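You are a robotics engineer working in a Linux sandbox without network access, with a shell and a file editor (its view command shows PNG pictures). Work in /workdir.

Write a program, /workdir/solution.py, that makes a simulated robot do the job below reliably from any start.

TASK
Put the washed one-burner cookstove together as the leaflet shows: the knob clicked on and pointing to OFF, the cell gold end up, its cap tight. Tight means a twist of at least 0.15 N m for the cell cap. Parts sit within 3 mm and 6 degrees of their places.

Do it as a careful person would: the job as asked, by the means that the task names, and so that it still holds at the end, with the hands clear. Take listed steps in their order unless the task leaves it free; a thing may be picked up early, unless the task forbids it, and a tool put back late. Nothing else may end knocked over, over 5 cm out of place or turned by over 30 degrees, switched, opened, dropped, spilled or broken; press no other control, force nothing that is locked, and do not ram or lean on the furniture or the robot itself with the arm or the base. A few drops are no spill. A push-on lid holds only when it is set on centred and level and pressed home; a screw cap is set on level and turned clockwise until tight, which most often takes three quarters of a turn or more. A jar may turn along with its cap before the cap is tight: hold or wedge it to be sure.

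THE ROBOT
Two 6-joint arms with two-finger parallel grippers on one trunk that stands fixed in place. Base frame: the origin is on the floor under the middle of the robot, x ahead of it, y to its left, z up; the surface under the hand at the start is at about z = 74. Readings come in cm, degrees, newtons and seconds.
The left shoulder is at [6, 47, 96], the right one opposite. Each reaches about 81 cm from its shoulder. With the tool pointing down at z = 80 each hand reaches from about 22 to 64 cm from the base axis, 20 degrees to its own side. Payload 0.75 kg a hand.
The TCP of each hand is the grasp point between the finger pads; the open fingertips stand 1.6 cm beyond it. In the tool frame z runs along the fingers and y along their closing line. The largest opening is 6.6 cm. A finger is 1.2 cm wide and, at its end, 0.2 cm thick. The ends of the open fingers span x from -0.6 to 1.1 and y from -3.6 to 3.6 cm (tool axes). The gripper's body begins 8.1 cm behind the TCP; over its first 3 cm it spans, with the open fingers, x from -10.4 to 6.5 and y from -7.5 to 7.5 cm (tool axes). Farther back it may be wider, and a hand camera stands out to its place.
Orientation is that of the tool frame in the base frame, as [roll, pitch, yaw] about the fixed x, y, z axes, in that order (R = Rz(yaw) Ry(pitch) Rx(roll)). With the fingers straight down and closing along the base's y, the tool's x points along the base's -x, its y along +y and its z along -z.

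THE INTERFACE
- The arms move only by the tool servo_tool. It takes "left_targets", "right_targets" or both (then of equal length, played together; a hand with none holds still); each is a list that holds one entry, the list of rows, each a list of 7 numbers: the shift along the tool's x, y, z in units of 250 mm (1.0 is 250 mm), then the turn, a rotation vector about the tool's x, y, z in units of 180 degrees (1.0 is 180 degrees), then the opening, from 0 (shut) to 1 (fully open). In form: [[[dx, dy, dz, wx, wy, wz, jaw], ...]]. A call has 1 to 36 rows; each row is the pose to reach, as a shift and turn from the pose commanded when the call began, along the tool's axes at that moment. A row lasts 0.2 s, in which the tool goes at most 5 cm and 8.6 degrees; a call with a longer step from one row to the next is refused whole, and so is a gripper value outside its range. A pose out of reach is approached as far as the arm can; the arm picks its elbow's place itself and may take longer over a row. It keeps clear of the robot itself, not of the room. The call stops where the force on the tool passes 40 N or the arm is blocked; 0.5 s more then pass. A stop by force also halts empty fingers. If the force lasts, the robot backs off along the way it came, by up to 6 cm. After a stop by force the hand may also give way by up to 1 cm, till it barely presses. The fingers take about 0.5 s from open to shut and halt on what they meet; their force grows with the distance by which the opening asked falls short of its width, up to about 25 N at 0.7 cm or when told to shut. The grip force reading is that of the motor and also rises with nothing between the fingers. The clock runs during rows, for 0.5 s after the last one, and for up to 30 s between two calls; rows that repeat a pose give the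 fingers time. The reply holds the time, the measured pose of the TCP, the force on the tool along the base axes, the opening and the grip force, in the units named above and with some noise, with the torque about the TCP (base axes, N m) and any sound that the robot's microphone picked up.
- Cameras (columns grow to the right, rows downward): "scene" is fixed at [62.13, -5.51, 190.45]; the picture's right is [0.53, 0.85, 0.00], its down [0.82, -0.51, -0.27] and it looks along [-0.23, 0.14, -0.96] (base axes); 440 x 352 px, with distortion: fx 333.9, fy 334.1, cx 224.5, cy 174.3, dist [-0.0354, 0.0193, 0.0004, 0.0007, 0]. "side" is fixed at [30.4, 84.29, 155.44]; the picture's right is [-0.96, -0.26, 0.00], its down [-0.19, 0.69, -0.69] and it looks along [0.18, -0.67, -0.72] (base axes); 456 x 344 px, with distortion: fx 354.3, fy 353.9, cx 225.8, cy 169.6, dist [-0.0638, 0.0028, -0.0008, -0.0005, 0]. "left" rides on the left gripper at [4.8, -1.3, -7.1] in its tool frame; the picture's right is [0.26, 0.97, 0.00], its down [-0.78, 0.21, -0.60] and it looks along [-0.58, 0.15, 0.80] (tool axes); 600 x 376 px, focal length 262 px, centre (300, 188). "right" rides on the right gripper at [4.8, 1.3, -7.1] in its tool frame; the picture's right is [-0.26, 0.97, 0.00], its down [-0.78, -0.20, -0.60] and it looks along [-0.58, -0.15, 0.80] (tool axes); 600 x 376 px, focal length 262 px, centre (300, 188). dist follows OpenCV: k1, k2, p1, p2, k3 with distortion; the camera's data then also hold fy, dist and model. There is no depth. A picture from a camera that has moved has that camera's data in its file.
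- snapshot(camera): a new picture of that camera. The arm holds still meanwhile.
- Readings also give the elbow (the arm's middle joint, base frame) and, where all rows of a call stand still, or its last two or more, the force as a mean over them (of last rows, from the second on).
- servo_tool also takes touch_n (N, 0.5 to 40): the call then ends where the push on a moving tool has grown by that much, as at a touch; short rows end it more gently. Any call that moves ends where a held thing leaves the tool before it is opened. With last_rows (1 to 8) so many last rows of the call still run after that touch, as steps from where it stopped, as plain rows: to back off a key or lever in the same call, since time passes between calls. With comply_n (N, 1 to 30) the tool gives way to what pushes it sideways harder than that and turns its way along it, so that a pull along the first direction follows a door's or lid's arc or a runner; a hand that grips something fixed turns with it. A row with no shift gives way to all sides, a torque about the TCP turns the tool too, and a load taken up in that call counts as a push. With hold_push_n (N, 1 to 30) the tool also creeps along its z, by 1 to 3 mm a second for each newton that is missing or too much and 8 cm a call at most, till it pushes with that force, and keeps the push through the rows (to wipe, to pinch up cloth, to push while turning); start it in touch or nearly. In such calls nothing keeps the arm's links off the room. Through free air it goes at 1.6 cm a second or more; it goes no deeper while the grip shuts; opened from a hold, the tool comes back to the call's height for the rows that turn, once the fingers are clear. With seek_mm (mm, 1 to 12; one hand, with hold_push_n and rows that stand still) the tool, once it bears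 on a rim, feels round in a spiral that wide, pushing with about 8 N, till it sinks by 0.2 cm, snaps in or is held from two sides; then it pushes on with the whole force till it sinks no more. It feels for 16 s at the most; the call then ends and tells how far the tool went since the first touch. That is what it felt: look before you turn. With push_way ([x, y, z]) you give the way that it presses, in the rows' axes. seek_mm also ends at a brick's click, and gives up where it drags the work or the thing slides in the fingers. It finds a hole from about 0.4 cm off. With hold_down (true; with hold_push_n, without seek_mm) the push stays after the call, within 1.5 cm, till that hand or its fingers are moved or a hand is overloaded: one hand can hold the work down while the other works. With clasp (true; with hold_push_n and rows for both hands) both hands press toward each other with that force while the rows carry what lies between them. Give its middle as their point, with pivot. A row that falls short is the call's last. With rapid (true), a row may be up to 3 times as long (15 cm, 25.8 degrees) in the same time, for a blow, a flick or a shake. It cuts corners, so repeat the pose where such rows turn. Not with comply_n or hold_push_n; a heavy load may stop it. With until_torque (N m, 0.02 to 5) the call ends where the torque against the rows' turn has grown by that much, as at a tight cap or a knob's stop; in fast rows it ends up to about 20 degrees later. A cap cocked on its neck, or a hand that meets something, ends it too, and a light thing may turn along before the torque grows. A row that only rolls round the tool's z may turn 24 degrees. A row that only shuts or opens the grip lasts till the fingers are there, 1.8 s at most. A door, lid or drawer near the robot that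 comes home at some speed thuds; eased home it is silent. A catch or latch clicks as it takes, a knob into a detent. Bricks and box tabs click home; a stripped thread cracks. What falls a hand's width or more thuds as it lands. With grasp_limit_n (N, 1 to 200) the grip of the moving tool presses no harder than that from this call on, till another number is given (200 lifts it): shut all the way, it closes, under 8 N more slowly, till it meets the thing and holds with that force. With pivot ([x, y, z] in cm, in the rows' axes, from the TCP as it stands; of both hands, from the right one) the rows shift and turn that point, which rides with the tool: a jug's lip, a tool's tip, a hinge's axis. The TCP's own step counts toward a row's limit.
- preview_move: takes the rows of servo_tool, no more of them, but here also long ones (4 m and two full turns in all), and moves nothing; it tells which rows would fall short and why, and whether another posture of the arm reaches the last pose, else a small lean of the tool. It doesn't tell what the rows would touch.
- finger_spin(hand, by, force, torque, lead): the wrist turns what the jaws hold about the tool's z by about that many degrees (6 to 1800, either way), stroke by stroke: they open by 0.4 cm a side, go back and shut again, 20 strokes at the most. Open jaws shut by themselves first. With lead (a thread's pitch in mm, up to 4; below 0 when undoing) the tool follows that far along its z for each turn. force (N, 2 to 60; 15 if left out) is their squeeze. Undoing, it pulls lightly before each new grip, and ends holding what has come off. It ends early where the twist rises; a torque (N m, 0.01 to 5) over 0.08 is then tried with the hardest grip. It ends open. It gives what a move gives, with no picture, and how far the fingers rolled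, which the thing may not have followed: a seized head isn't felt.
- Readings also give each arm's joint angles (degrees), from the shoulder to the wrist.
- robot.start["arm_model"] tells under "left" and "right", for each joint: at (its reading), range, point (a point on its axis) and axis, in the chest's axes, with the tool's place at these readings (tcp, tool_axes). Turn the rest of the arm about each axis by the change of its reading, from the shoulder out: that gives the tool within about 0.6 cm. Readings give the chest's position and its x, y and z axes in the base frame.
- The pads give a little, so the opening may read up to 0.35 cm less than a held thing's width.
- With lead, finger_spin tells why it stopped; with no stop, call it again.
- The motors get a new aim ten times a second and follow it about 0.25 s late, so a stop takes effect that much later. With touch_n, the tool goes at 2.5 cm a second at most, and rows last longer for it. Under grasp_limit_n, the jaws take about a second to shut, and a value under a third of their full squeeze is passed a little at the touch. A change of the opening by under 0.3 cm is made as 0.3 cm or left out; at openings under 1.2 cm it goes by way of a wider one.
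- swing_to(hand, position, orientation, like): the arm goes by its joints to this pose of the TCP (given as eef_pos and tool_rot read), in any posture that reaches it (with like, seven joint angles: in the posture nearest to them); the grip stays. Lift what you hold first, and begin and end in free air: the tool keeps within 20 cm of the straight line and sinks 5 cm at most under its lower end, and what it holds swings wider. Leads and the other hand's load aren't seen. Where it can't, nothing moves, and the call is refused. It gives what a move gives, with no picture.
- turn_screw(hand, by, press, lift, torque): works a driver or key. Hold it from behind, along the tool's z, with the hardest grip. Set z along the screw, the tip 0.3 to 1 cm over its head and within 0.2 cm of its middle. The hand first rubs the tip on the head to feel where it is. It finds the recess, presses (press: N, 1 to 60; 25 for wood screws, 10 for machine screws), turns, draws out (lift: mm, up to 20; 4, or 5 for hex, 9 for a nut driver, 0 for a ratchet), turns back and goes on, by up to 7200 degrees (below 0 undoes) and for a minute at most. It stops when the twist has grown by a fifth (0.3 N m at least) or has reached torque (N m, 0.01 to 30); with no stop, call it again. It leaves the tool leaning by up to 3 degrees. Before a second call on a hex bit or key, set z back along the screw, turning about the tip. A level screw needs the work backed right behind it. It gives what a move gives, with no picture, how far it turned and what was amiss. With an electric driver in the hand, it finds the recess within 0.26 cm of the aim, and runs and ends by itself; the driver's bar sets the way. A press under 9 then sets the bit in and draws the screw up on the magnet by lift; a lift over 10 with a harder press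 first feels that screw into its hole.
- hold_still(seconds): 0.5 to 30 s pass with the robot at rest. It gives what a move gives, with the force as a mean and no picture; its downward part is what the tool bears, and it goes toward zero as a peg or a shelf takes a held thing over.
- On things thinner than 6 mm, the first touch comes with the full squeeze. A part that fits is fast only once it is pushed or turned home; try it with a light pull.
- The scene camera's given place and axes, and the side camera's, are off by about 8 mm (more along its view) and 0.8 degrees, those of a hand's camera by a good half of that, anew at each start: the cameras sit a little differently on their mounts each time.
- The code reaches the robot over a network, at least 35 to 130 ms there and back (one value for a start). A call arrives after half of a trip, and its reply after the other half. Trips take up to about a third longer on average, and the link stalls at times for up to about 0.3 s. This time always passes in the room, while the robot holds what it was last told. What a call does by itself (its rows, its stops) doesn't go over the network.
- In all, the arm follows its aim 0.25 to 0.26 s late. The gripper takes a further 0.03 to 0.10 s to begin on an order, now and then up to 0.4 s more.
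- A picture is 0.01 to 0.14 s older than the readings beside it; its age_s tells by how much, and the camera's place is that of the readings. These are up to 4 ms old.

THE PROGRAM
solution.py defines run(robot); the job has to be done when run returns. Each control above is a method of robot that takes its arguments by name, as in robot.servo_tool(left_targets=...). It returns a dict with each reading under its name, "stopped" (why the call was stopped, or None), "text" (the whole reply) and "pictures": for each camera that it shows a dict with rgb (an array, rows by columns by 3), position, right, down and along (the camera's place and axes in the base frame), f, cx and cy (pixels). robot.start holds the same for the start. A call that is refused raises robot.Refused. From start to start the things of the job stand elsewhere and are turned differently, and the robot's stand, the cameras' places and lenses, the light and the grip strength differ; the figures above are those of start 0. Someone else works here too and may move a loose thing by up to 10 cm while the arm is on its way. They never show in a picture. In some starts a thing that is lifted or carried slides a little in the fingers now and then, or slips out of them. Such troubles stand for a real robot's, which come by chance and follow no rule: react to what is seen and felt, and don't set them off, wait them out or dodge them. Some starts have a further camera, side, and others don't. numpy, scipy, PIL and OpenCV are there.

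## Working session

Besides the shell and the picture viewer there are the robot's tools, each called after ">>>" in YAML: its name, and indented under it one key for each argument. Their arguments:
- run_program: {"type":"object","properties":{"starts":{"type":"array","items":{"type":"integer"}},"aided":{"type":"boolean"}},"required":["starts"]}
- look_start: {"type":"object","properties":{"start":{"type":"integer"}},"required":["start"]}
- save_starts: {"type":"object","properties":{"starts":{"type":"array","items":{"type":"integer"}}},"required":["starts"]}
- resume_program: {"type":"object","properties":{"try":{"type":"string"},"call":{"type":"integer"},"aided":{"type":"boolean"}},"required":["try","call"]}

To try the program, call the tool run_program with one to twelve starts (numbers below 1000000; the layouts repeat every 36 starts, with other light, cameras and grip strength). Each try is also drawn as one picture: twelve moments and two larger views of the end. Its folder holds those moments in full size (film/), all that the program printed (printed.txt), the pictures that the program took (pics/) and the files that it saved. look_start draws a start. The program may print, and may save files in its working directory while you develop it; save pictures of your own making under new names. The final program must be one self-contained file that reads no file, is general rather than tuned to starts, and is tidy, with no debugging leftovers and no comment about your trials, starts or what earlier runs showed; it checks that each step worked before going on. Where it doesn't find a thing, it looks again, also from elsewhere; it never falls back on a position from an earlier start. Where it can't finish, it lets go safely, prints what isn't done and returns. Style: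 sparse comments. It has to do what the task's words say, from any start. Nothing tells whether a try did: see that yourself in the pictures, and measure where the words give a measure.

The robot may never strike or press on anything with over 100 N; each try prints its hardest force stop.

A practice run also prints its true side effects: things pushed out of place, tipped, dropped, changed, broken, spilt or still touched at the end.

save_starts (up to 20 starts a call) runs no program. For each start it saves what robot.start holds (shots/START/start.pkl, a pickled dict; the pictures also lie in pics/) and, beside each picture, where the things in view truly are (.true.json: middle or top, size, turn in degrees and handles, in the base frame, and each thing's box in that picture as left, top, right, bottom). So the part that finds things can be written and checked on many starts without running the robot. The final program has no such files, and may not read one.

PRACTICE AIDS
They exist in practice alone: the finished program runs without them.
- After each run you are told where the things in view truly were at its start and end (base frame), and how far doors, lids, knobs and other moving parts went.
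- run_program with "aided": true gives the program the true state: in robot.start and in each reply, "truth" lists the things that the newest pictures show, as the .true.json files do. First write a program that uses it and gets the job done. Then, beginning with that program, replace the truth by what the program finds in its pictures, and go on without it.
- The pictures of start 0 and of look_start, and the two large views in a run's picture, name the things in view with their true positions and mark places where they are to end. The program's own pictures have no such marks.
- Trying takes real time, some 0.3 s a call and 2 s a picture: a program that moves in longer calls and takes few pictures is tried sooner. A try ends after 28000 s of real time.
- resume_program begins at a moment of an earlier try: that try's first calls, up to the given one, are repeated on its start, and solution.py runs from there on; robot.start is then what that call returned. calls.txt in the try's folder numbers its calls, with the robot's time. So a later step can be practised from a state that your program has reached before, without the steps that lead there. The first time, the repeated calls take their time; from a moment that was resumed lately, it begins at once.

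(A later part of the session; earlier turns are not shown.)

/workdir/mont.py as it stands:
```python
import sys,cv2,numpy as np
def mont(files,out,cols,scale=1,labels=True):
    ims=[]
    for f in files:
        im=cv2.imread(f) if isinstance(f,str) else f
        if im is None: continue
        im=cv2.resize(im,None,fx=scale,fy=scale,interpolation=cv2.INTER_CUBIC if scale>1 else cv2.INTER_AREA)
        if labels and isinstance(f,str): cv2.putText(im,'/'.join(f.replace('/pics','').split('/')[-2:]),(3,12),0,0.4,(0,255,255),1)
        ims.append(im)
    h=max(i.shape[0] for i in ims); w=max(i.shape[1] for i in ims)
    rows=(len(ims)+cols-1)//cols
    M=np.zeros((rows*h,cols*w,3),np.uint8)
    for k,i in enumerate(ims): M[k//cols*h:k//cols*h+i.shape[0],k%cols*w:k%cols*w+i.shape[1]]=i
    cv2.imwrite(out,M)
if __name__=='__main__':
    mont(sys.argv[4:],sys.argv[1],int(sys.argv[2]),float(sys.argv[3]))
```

View /workdir/v/a.png

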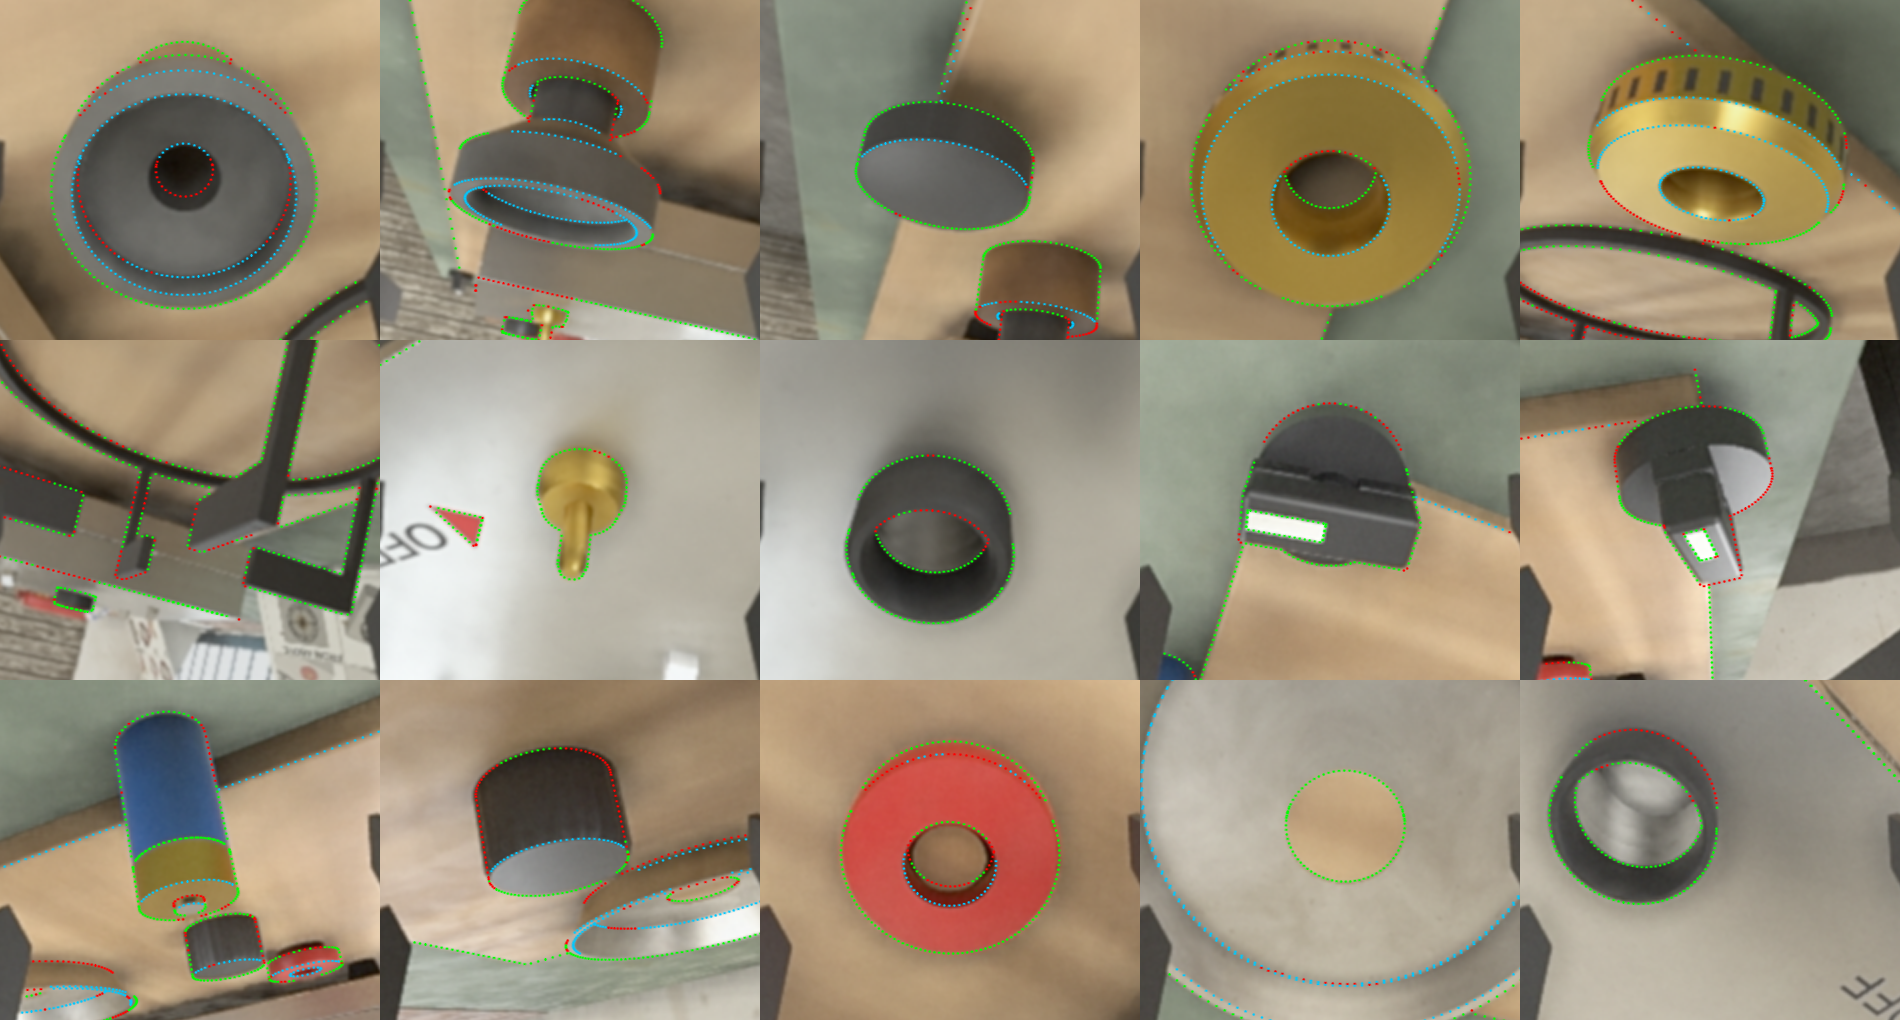

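```bash
cd /workdir && ls -la && cat src/a_geometry.py
```

```text
total 132
drwxr-xr-x  8 agent agent  4096 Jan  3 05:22 .
drwxr-xr-x 22 root  root   4096 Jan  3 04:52 ..
-rw-r--r--  1 agent agent  1377 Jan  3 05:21 P.json
-rw-r--r--  1 agent agent   644 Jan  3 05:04 an1.py
-rw-r--r--  1 agent agent  2863 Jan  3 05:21 ba.py
-rw-r--r--  1 agent agent  1142 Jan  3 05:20 dev0.py
-rw-r--r--  1 agent agent  1486 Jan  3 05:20 fing.py
-rw-r--r--  1 agent agent  1090 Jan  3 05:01 geo.py
-rw-r--r--  1 agent agent   942 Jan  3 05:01 kin.py
-rw-r--r--  1 agent agent  2896 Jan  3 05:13 lib0.py
-rw-r--r--  1 agent agent   812 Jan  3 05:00 mont.py
-rw-r--r--  1 agent agent 12922 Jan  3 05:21 mounts.pkl
-rw-r--r--  1 agent agent  3735 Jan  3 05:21 par.py
drwxr-xr-x  2 agent agent  4096 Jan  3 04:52 pics
drwxr-xr-x 11 agent agent  4096 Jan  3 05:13 runs
drwxr-xr-x 42 agent agent  4096 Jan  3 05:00 shots
-rw-r--r--  1 agent agent  5060 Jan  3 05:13 solution.py
drwxr-xr-x  2 agent agent  4096 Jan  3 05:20 src
drwxr-xr-x  3 agent agent  4096 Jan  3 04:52 start0
-rw-r--r--  1 agent agent  2164 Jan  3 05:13 t1.py
-rw-r--r--  1 agent agent   617 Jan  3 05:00 tab.py
drwxr-xr-x  2 agent agent  4096 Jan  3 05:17 v
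-rw-r--r--  1 agent agent  4815 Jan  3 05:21 wba.pkl
-rw-r--r--  1 agent agent  2495 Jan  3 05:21 wba.py
-rw-r--r--  1 agent agent  5801 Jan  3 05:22 wba2.pkl
-rw-r--r--  1 agent agent  1108 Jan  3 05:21 wba2.py
"""Puts the one-burner cookstove together. Lengths are in cm, angles in degrees unless a name says otherwise."""
import itertools

import cv2
import numpy as np
from scipy.spatial import ConvexHull
from scipy.spatial.transform import Rotation

# ---------------------------------------------------------------- poses

X, Y, Z = np.eye(3)


def unit(v):
    return v / (np.linalg.norm(v, axis=-1, keepdims=True) + 1e-12)


def turn(axis, degrees):
    return cv2.Rodrigues(np.radians(degrees) * np.asarray(axis, float))[0]


def turn_vector(R):
    return Rotation.from_matrix(R).as_rotvec(degrees=True)


def angle(a, b):
    return np.degrees(np.arctan2(np.linalg.norm(np.cross(a, b)), np.dot(a, b)))


def turn_onto(a, b):
    axis = np.cross(a, b)
    return turn(unit(axis) if np.linalg.norm(axis) > 1e-9 else X, angle(a, b))


def heading(v):
    return np.degrees(np.arctan2(v[1], v[0]))


def wrap(degrees, period=360):
    return (degrees + period / 2) % period - period / 2


def pose(p=(0, 0, 0), R=np.eye(3)):
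    T = np.eye(4)
    T[:3, :3], T[:3, 3] = R, p
    return T


def inv(T):
    return pose(-T[:3, :3].T @ T[:3, 3], T[:3, :3].T)


def carry(T, points):
    return np.asarray(points, float) @ T[:3, :3].T + T[:3, 3]


def nudged(T, step):
    """T shifted by step[:3] and turned about its own origin by step[3:], both in the outer axes."""
    return pose(T[:3, 3] + step[:3], turn(step[3:], 1) @ T[:3, :3])


def offset(T, base):
    return np.r_[T[:3, 3] - base[:3, 3], turn_vector(T[:3, :3] @ base[:3, :3].T)]


def raised(T, height):
    return pose(height * Z) @ T


# ---------------------------------------------------------------- solids

class Lathe:
    """A solid of revolution about a vertical axis; the profile is a closed polygon of (radius, height)."""

    def __init__(self, material, profile, at=(0, 0), marked=True):
        self.material, self.marked = material, marked
        self.at = np.array([*at, 0.])
        self.a = np.array(profile, float)
        self.d = np.roll(self.a, -1, 0) - self.a
        low, high = self.a[:, 1].min(), self.a[:, 1].max()
        self.middle = self.at + Z * (low + high) / 2
        self.bound = np.hypot(self.a[:, 0].max(), (high - low) / 2)
        self.corners = np.vstack([self.circle(r, z, 24)[0] for r, z in self.a])

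    def circle(self, r, z, count):
        t = (np.arange(count) + .5) * 2 * np.pi / count
        out = np.c_[np.cos(t), np.sin(t), 0 * t]
        return self.at + r * out + z * Z, np.cross(Z, out)

    def distance(self, points):
        p = points - self.at
        r, z = np.hypot(p[:, :1], p[:, 1:2]) - self.a[:, 0], p[:, 2:] - self.a[:, 1]
        dr, dz = self.d.T
        t = np.clip((r * dr + z * dz) / (dr * dr + dz * dz), 0, 1)
        gap = np.hypot(r - t * dr, z - t * dz)[:, 2 * self.a[:, 0] + dr > 0].min(1)
        crossings = ((z < 0) != (z < dz)) & ((r * dz < z * dr) == (dz > 0))
        return np.where(crossings.sum(1) % 2, -gap, gap)

    def hit(self, eye, rays):
        o = eye - self.at
        A, B, C = (rays[:, :2] ** 2).sum(1)[:, None], (rays[:, :2] @ o[:2])[:, None], o[:2] @ o[:2]
        (r0, z0), (dr, dz), rise = self.a.T, self.d.T, rays[:, 2:]
        flat = np.abs(dz) < 1e-6
        with np.errstate(all='ignore'):
            slope = dr / np.where(flat, 1, dz)
            r, g = r0 + slope * (o[2] - z0), slope * rise
            a, b = A - g * g, B - r * g
            root = np.sqrt(b * b - a * (C - r * r))
            best = np.full(len(rays), np.inf)
            for t in ((-b - root) / a, (-b + root) / a):
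                t = np.where(flat, (z0 - o[2]) / rise, t)
                along = np.where(flat, (np.sqrt(A * t * t + 2 * B * t + C) - r0) / dr, (o[2] + t * rise - z0) / dz)
                best = np.minimum(best, np.where((along >= 0) & (along <= 1) & (t > 0), t, np.inf).min(1))
        return best

    def edges(self, eye, pitch):
        spacing = pitch * np.linalg.norm(eye - self.middle)
        found = [self.circle(r, z, int(np.clip(6.3 * r / spacing, 10, 140))) for r, z in self.a if r > 0]
        o = eye - self.at
        for (r, z), (dr, dz) in zip(self.a, self.d):
            if abs(dz) < 1e-6 or r + dr / 2 <= 0:
                continue
            cosine = (r + dr / dz * (o[2] - z)) / (np.hypot(o[0], o[1]) + 1e-9)
            if abs(cosine) < 1:
                for t in np.arctan2(o[1], o[0]) + np.arccos(cosine) * np.array([-1, 1]):
                    out = np.array([np.cos(t), np.sin(t), 0])
                    found.append(dotted(self.at + r * out + z * Z, dr * out + dz * Z, eye, pitch))
        return found


class Hull:
    """A convex solid given by its corners."""

    def __init__(self, material, corners, marked=True):
        self.material, self.marked = material, marked
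        self.corners = np.array(corners, float)
        self.middle = self.corners.mean(0)
        self.bound = np.linalg.norm(self.corners - self.middle, axis=1).max()
        hull = ConvexHull(self.corners)
        self.planes = np.unique(hull.equations.round(7), axis=0)
        self.lines = [self.corners[np.delete(hull.simplices[i], k)]
                      for i, beside in enumerate(hull.neighbors) for k, j in enumerate(beside)
                      if i < j and hull.equations[i, :3] @ hull.equations[j, :3] < .97]

    def distance(self, points):
        return (points @ self.planes[:, :3].T + self.planes[:, 3]).max(1)

    def hit(self, eye, rays):
        closing = rays @ self.planes[:, :3].T + 1e-12
        t = -(self.planes[:, :3] @ eye + self.planes[:, 3]) / closing
        enter, leave = np.where(closing < 0, t, 0).max(1), np.where(closing > 0, t, np.inf).min(1)
        return np.where((enter < leave) & (enter > 0), enter, np.inf)

    def edges(self, eye, pitch):
        return [dotted(a, b - a, eye, pitch) for a, b in self.lines]


def dotted(start, span, eye, pitch):
    """Points and tangents along a line, about pitch radians apart as seen from the eye."""
    way = unit(span)
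    foot = start + way * ((eye - start) @ way)
    away = np.linalg.norm(eye - foot)
    first, last = (np.arctan2((p - foot) @ way, away) for p in (start, start + span))
    count = int(np.clip(round((last - first) / pitch), 1, 110))
    t = first + (np.arange(count)[:, None] + .5) / count * (last - first)
    return foot + away * np.tan(t) * way, np.tile(way, (count, 1))


def block(material, xs, ys, zs, yaw=0, marked=True):
    return Hull(material, np.array(list(itertools.product(xs, ys, zs))) @ turn(Z, yaw).T, marked)


def tube(material, inner, outer, low, high, **more):
    return Lathe(material, [(inner, low), (outer, low), (outer, high), (inner, high)], **more)


class Body:
    """A rigid thing: its solids and its pose."""

    def __init__(self, name, solids, T=None):
        self.name, self.solids, self.T = name, solids, T
        self.corners = np.vstack([s.corners for s in solids])

    def distance(self, points, within=3.):
        local, gap = carry(inv(self.T), points), np.full(len(points), within)
        for solid in self.solids:
            near = np.linalg.norm(local - solid.middle, axis=1) < solid.bound + within
            if near.any():
                gap[near] = np.minimum(gap[near], solid.distance(local[near]))
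        return gap


def cast(bodies, eye, rays):
    """For each ray: the distance to, the material of and the number of the first body that it meets."""
    depth, material, owner = np.full(len(rays), np.inf), np.zeros(len(rays), int), np.full(len(rays), -1)
    for k, body in enumerate(bodies):
        o, d = carry(inv(body.T), eye), rays @ body.T[:3, :3]
        for solid in body.solids:
            to = solid.middle - o
            near = np.flatnonzero(to @ to - np.maximum(d @ to, 0) ** 2 < solid.bound ** 2)
            if len(near):
                t = solid.hit(o, d[near])
                first = t < depth[near]
                near = near[first]
                depth[near], material[near], owner[near] = t[first], solid.material, k
    return depth, material, owner
```

```bash
cd /workdir && cat src/c_vision.py && cat par.py && cat dev0.py
```

```text
# ---------------------------------------------------------------- fitting outlines to pictures

def tones(rgb):
    """Log brightness, redness and yellowness."""
    r, g, b = np.moveaxis(rgb, -1, 0)
    total = r + g + b + 30
    return np.stack([np.log(total / 3), (r - g) / total, ((r + g) / 2 - b) / total], -1)


def camera_pose(picture):
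    u, _, vt = np.linalg.svd(np.stack([picture[k] for k in ('right', 'down', 'along')], 1))
    return pose(picture['position'], u @ vt)


class View:
    """A picture without distortion, with its camera's pose and the fingers that ride with that camera."""

    def __init__(self, picture):
        rgb = np.ascontiguousarray(picture['rgb'], np.uint8)
        self.f, self.centre = picture['f'], np.array([picture['cx'], picture['cy']]) - .5
        if picture.get('dist') is not None:
            lens, plain = (np.array([[self.f, 0, self.centre[0]], [0, fy, self.centre[1]], [0, 0, 1]])
                           for fy in (picture['fy'], self.f))
            rgb = cv2.undistort(rgb, lens, np.array(picture['dist'], float), None, plain)
        self.rgb = cv2.GaussianBlur(rgb.astype(np.float32), (0, 0), .6)
        self.size = np.array(rgb.shape[1::-1])
        self.T = camera_pose(picture)
        self.riders = []

    def project(self, points):
        p = carry(inv(self.T), points)
        return self.centre + self.f * p[..., :2] / np.maximum(p[..., 2:], 1e-3)

    def rays(self, pixels):
        return unit(np.c_[(pixels - self.centre) / self.f, np.ones(len(pixels))]) @ self.T[:3, :3].T

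    def shows(self, pixels, margin=3):
        return ((pixels > margin) & (pixels < self.size - 1 - margin)).all(-1)

    def colours(self, pixels):
        grid = np.clip(pixels, -9, 9999).astype(np.float32)
        return cv2.remap(self.rgb, grid[..., 0], grid[..., 1], cv2.INTER_CUBIC, borderMode=cv2.BORDER_REPLICATE).clip(0)

    def fingers(self):
        return [Body(b.name, b.solids, self.T @ b.T) for b in self.riders]


class Outline:
    """The edges of a body that a view should show, as points with the materials on either side."""

    def __init__(self, view, body, scene, creases=False):
        self.view, self.body = view, body
        eye = view.T[:3, 3]
        local_eye = carry(inv(body.T), eye)
        found = [e for s in body.solids if s.marked for e in s.edges(local_eye, 2.5 / view.f)]
        self.points, self.tangents = (np.vstack(column) for column in zip(*found))
        self.keep(view.shows(self.pixels()[0]))
        pixels, normals = self.pixels()
        bodies = [body] + [b for b in scene if b is not body] + view.fingers()
        depth, material, owner = (a.reshape(4, -1) for a in cast(
            bodies, eye, view.rays(np.vstack([pixels + s * normals for s in (-.15, .15, -1.8, 1.8)]))))
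        behind = depth[:2] - np.linalg.norm(carry(body.T, self.points) - eye, axis=1)
        slack = .1 + depth[:2].min(0) / view.f * 2
        seen = (behind > -slack).all(0) & ((behind < 3 * slack) & (owner[:2] == 0)).any(0)
        seen &= (material[:2] == material[2:]).all(0)
        contrast = TONE[material[1]] - TONE[material[0]]
        direction = contrast / (SPREAD[material[0]] ** 2 + SPREAD[material[1]] ** 2)
        clarity = (direction * contrast).sum(1)
        self.crease = (material[0] == material[1]) & creases & (owner < len(bodies) - len(view.riders)).all(0)
        self.direction = direction / (clarity[:, None] + 1e-9)
        self.keep(seen & ((clarity > 1.2) | self.crease), 'direction', 'crease')

    def keep(self, chosen, *more):
        for name in ('points', 'tangents', *more):
            setattr(self, name, getattr(self, name)[chosen])

    def pixels(self):
        a, b = (self.view.project(carry(self.body.T, self.points + s * self.tangents)) for s in (0, .01))
        return a, unit(b - a)[:, ::-1] * (1, -1)

    def search(self, reach):
        """Notes the likeliest few edges of the picture across each point."""
        pixels, self.normals = self.pixels()
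        if not len(pixels):
            self.found = self.strength = np.zeros((0, 3))
            return
        steps = np.arange(-np.ceil(reach) - 2, np.ceil(reach) + 2.1, .5)
        rgb = self.view.colours(pixels[:, None] + steps[:, None] * self.normals[:, None])
        slope = np.linalg.norm(rgb[:, 2:] - rgb[:, :-2], axis=2)
        before, here, after = slope[:, 2:-4], slope[:, 3:-3], slope[:, 4:-2]
        tone = (tones(rgb) * self.direction[:, None]).sum(2)
        likeness = np.where(self.crease[:, None], .5, np.clip(1.8 * (tone[:, 8:] - tone[:, :-8]) - .2, 0, 1))
        strength = likeness * here ** 2 / (here ** 2 + 40) * ((here >= before) & (here > after))
        where = steps[4:-4] + .25 * np.clip((after - before) / (2 * here - before - after + 1e-6), -1, 1)
        best = np.argsort(-strength * (1 + here / 200), axis=1)[:, :3]
        self.strength = np.take_along_axis(strength, best, 1)
        self.found = np.take_along_axis(where, best, 1) + (pixels * self.normals).sum(1)[:, None]

    def misses(self, scale):
        """How far each point lies from its edge (pixels), and how much that edge is trusted."""
        miss = self.found - (self.view.project(carry(self.body.T, self.points)) * self.normals).sum(1)[:, None]
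        trust = self.strength / (1 + (miss / scale) ** 2) ** 2
        rows, best = np.arange(len(miss)), trust.argmax(1)
        return miss[rows, best], trust[rows, best]

    def slopes(self, about):
        """How the points' pixels move across their edges as the body shifts, and turns about a point."""
        world = carry(self.body.T, self.points)
        p = carry(inv(self.view.T), world)
        g = np.c_[self.normals, -(self.normals * p[:, :2]).sum(1) / p[:, 2]] * self.view.f / p[:, 2:]
        g = g @ self.view.T[:3, :3].T
        return np.c_[g, np.radians(np.cross(world - about, g))]

    def agreement(self):
        """The share of the outline that lies on an edge of the right kind."""
        self.search(2)
        return self.misses(2.)[1][~self.crease].sum() / ((~self.crease).sum() + 3)


class Free:
    """A view's or body's pose that a fit may change, with what is known of it beforehand."""

    def __init__(self, thing, shift, twist, prior=None):
        self.thing, self.prior = thing, thing.T.copy() if prior is None else prior
        self.knowledge = np.diag(np.r_[np.ones(3) * shift, np.ones(3) * twist] ** -2.)


def fit(pairs, frees, scene, reaches=(8, 4, 2), creases=()):
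    """Moves the free poses till the outlines of the (view, body) pairs lie on the pictures' edges."""
    for reach in reaches:
        outlines = [Outline(v, b, scene, reach <= 3 and b.name in creases) for v, b in pairs]
        for outline in outlines:
            outline.search(reach)
        for scale in np.geomspace(reach, max(reach / 3, .9), 5):
            H, pull = np.zeros((6 * len(frees),) * 2), np.zeros(6 * len(frees))
            for k, free in enumerate(frees):
                part = slice(6 * k, 6 * k + 6)
                H[part, part], pull[part] = free.knowledge, -free.knowledge @ offset(free.thing.T, free.prior)
            for outline in outlines:
                if len(outline.points):
                    miss, trust = outline.misses(scale)
                    signs = [(f.thing is outline.body) - (f.thing is outline.view) for f in frees]
                    J = np.hstack([s * outline.slopes(f.thing.T[:3, 3]) if s else np.zeros((len(miss), 6))
                                   for s, f in zip(signs, frees)])
                    weighted = J.T * trust / scale ** 2
                    H, pull = H + weighted @ J, pull + weighted @ miss
            spread = np.linalg.inv(H)
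            for k, (free, step) in enumerate(zip(frees, (spread @ pull).reshape(-1, 6))):
                free.thing.T = nudged(free.thing.T, step)
                free.doubt = spread[6 * k:6 * k + 6, 6 * k:6 * k + 6]
    return outlines
exec(open('src/a_geometry.py').read())
OTHER,DARK,STEEL,MIRROR,WOOD,STAIN,BENCH,BRASS,RED,BLUE,WHITE,IRON=range(12)
P0=dict(so2=1.6,wo2=1.65,wit=1.5,r_r0=2.9,r_it=1.15,sx0=-17.8,sx1=10.2,sy=12.5,sh=7.0,so=1.7,si=1.25,sit=1.45,sz=1.4,wx=-14,wy=-6.5,wo=1.7,wi=1.4,wz=1.4,px=-14,py=6.5,br=.85,br2=.7,bz=.8,bz1=.55,pr=.25,pz=2.4,
 tx=.6,ty0=2.6,ty1=3.5,
 dr=7.25,dri=6.95,drb=6.2,drf=6.0,dh=1.7,dhole=1.85,dt=.15,
 t_s=1.1,t_z1=3.2,t_z2=4.6,t_r=2.9,t_ri=2.45,t_z3=5.1,t_b=.8,t_z4=3.8,t_h=5.8,
 r_s=2.3,r_z1=.6,r_z2=1.65,r_rt=2.55,r_i=1.15,r_h=1.95,r_r=2.9,
 c_s=1.,c_z1=.7,c_z2=1.75,c_h=1.9,c_r=2.0,
 p_o=8.85,p_i=8.25,p_t=.6,p_w=.25,p_in=3.6,p_z=5.6,p_h=7.0,p_li=8.25,p_lo=8.85,
 l_r=2.4,l_i=.95,l_h=.9,
 k_r=1.9,k_z=.8,k_w=.6,k_l=1.8,k_h=2.8,k_a=.2,k_b=1.75,k_c=.2,
 e_r=1.3,e_z=3.6,e_h=4.85,e_n=.4,
 a_r=2.03,a_h=2.35,
 h1x=-11,h1y=19.5,h1o=1.9,h1i=1.3,h1z=2.2,h2x=-11,h2y=36,h2o=1.9,h2i=1.3,h2z=.5,
 fy=0,fY=.25,fx0=-.6,fz0=1.0,fx1=.7,fz1=1.6,ft=.2,ft0=.2,fX0=-2.3,fX1=2.3,fT=1.8,fT0=1.8)
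def finger(p,s):
    return Hull(DARK,[(p[x],s*p[y],z) for x,z in (('fx0',p['fz0']),('fx1',p['fz1'])) for y in ('fy','ft')]+[(p[x],s*p[y],-4.5) for x in ('fX0','fX1') for y in ('fY','fT')])
def shapes(q,name):
    class p: pass
    for k,v in q.items(): setattr(p,k,v)
    S={
    'stove':lambda:[block(STEEL,(p.sx0,p.sx1),(-p.sy,p.sy),(-.02,0)),block(MIRROR,(p.sx0,p.sx1),(-p.sy,p.sy),(-6,-.02),marked=False),
        Lathe(DARK,[(p.si,0),(p.so,0),(p.so,p.sz-.3),(p.so2,p.sz),(p.sit,p.sz),(p.si,p.sz-.3)]),Lathe(DARK,[(p.wi,0),(p.wo,0),(p.wo,p.wz-.2),(p.wo2,p.wz),(p.wit,p.wz),(p.wi,p.wz-.2)],at=(p.wx,p.wy)),
        Lathe(BRASS,[(0,0),(p.br,0),(p.br,p.bz1),(p.br2,p.bz),(p.pr,p.bz),(p.pr,p.pz-.2),(p.pr-.07,p.pz),(0,p.pz)],at=(p.px,p.py)),
        Hull(RED,[(p.px+x,p.py-y,z) for x,y in [(0,p.ty0),(p.tx,p.ty1),(-p.tx,p.ty1)] for z in (0,.02)])],
    'board':lambda:[block(WOOD,(-16.5,16.5),(-41,41),(-1.2,0)),tube(STAIN,p.h1i,p.h1o,0,p.h1z,at=(p.h1x,p.h1y)),tube(STAIN,p.h2i,p.h2o,0,p.h2z,at=(p.h2x,p.h2y))],
    'bench':lambda:[block(BENCH,(0,110),(-70,150),(-3,0),marked=False)],
    'dish':lambda:[Lathe(STEEL,[(p.dhole,0),(p.drb,0),(p.dr,p.dh),(p.dri,p.dh),(p.drf,p.dt),(p.dhole,p.dt)])],
    'tube':lambda:[Lathe(IRON,[(p.t_b,0),(p.t_s,0),(p.t_s,p.t_z1),(p.t_r,p.t_z2),(p.t_r,p.t_h),(p.t_ri,p.t_h),(p.t_ri,p.t_z3),(p.t_b,p.t_z4)])],
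    'ring':lambda:[Lathe(BRASS,[(p.r_i,0),(p.r_s,0),(p.r_s,p.r_z1),(p.r_r0,p.r_z1),(p.r_r,p.r_z2),(p.r_rt,p.r_h),(p.r_it,p.r_h)])],
    'top':lambda:[Lathe(DARK,[(0,0),(p.c_s,0),(p.c_s,p.c_z1),(p.c_r,p.c_z1),(p.c_r,p.c_z2),(0,p.c_h)])],
    'pan':lambda:[tube(DARK,p.p_i,p.p_o,0,p.p_t)]+[block(DARK,xs,(-p.p_w,p.p_w),zs,a) for a in (0,90,180,270) for xs,zs in [((p.p_li,p.p_lo),(p.p_t,p.p_z)),((p.p_in,p.p_lo),(p.p_z,p.p_h))]],
    'collar':lambda:[tube(RED,p.l_i,p.l_r,0,p.l_h)],
    'knob':lambda:[tube(DARK,0,p.k_r,0,p.k_z),block(DARK,(-p.k_l,p.k_l),(-p.k_w,p.k_w),(p.k_z,p.k_h)),block(WHITE,(p.k_a,p.k_b),(-p.k_c,p.k_c),(p.k_h,p.k_h+.02))],
    'cell':lambda:[tube(BLUE,0,p.e_r,0,p.e_z),tube(BRASS,0,p.e_r,p.e_z,p.e_h),tube(STEEL,0,p.e_n,p.e_h,5)],
    'cap':lambda:[tube(DARK,0,p.a_r,0,p.a_h)],
    'f+':lambda:[finger(q,1)],'f-':lambda:[finger(q,-1)]}
    return S[name]()
NAMES={'drip dish':'dish','mixing tube':'tube','brass burner ring':'ring','burner top':'top','pan support':'pan','knob collar':'collar','igniter cell':'cell','burner knob':'knob','cell cap':'cap','one-burner stove body':'stove','burner parts board':'board'}
def cam_pose(pic):
    R=np.stack([pic['right'],pic['down'],pic['along']],1); u,_,vt=np.linalg.svd(R)
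    return pose(pic['position'],u@vt)
def tool_pose(r,side): return pose(r[side+'_eef_pos'],Rotation.from_euler('xyz',r[side+'_tool_rot'],degrees=True).as_matrix())
from par import *
TS=np.array([[4.8,0,.05,.7,.06,.08],[3.9,0,0,.35,.025,.03],[5.1,.01,.025,.3,.012,.02],[4.6,.07,.11,.4,.035,.04],[5.0,.1,.16,.25,.02,.025],[4.6,.16,.22,.35,.04,.04],[4.7,-.04,.045,.3,.012,.015],[4.8,.11,.33,.35,.03,.06],[4.6,.5,.27,.3,.08,.05],[4.3,-.12,-.3,.4,.05,.1],[5.5,0,.01,.15,.01,.02],[4.2,0,.01,.35,.02,.025]])
TONE,SPREAD=TS[:,:3],TS[:,3:]
exec(open('src/c_vision.py').read())
import pickle
from mont import mont
np.set_printoptions(suppress=True,precision=2,linewidth=200)
def draw(view,outs,k=2,box=None,gamma=0.7):
    im=cv2.resize((255*(view.rgb[:,:,::-1]/255)**gamma).astype(np.uint8),None,fx=k,fy=k,interpolation=cv2.INTER_CUBIC)
    for o in outs:
        if o.view is not view or not len(o.points): continue
        o.search(2); m,t=o.misses(1.5)
        for p,tt,c in zip(o.pixels()[0],t,o.crease):
            cv2.circle(im,tuple(np.round(((p+.5)*k-.5)*16).astype(int).clip(-99999,99999).tolist()),10,((255,200,0) if c else (0,255,0)) if tt>(.15 if c else .3) else (0,0,255),-1,cv2.LINE_AA,4)
    if box: im=im[int(box[1]*k):int(box[3]*k),int(box[0]*k):int(box[2]*k)]
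    return np.ascontiguousarray(im)
```

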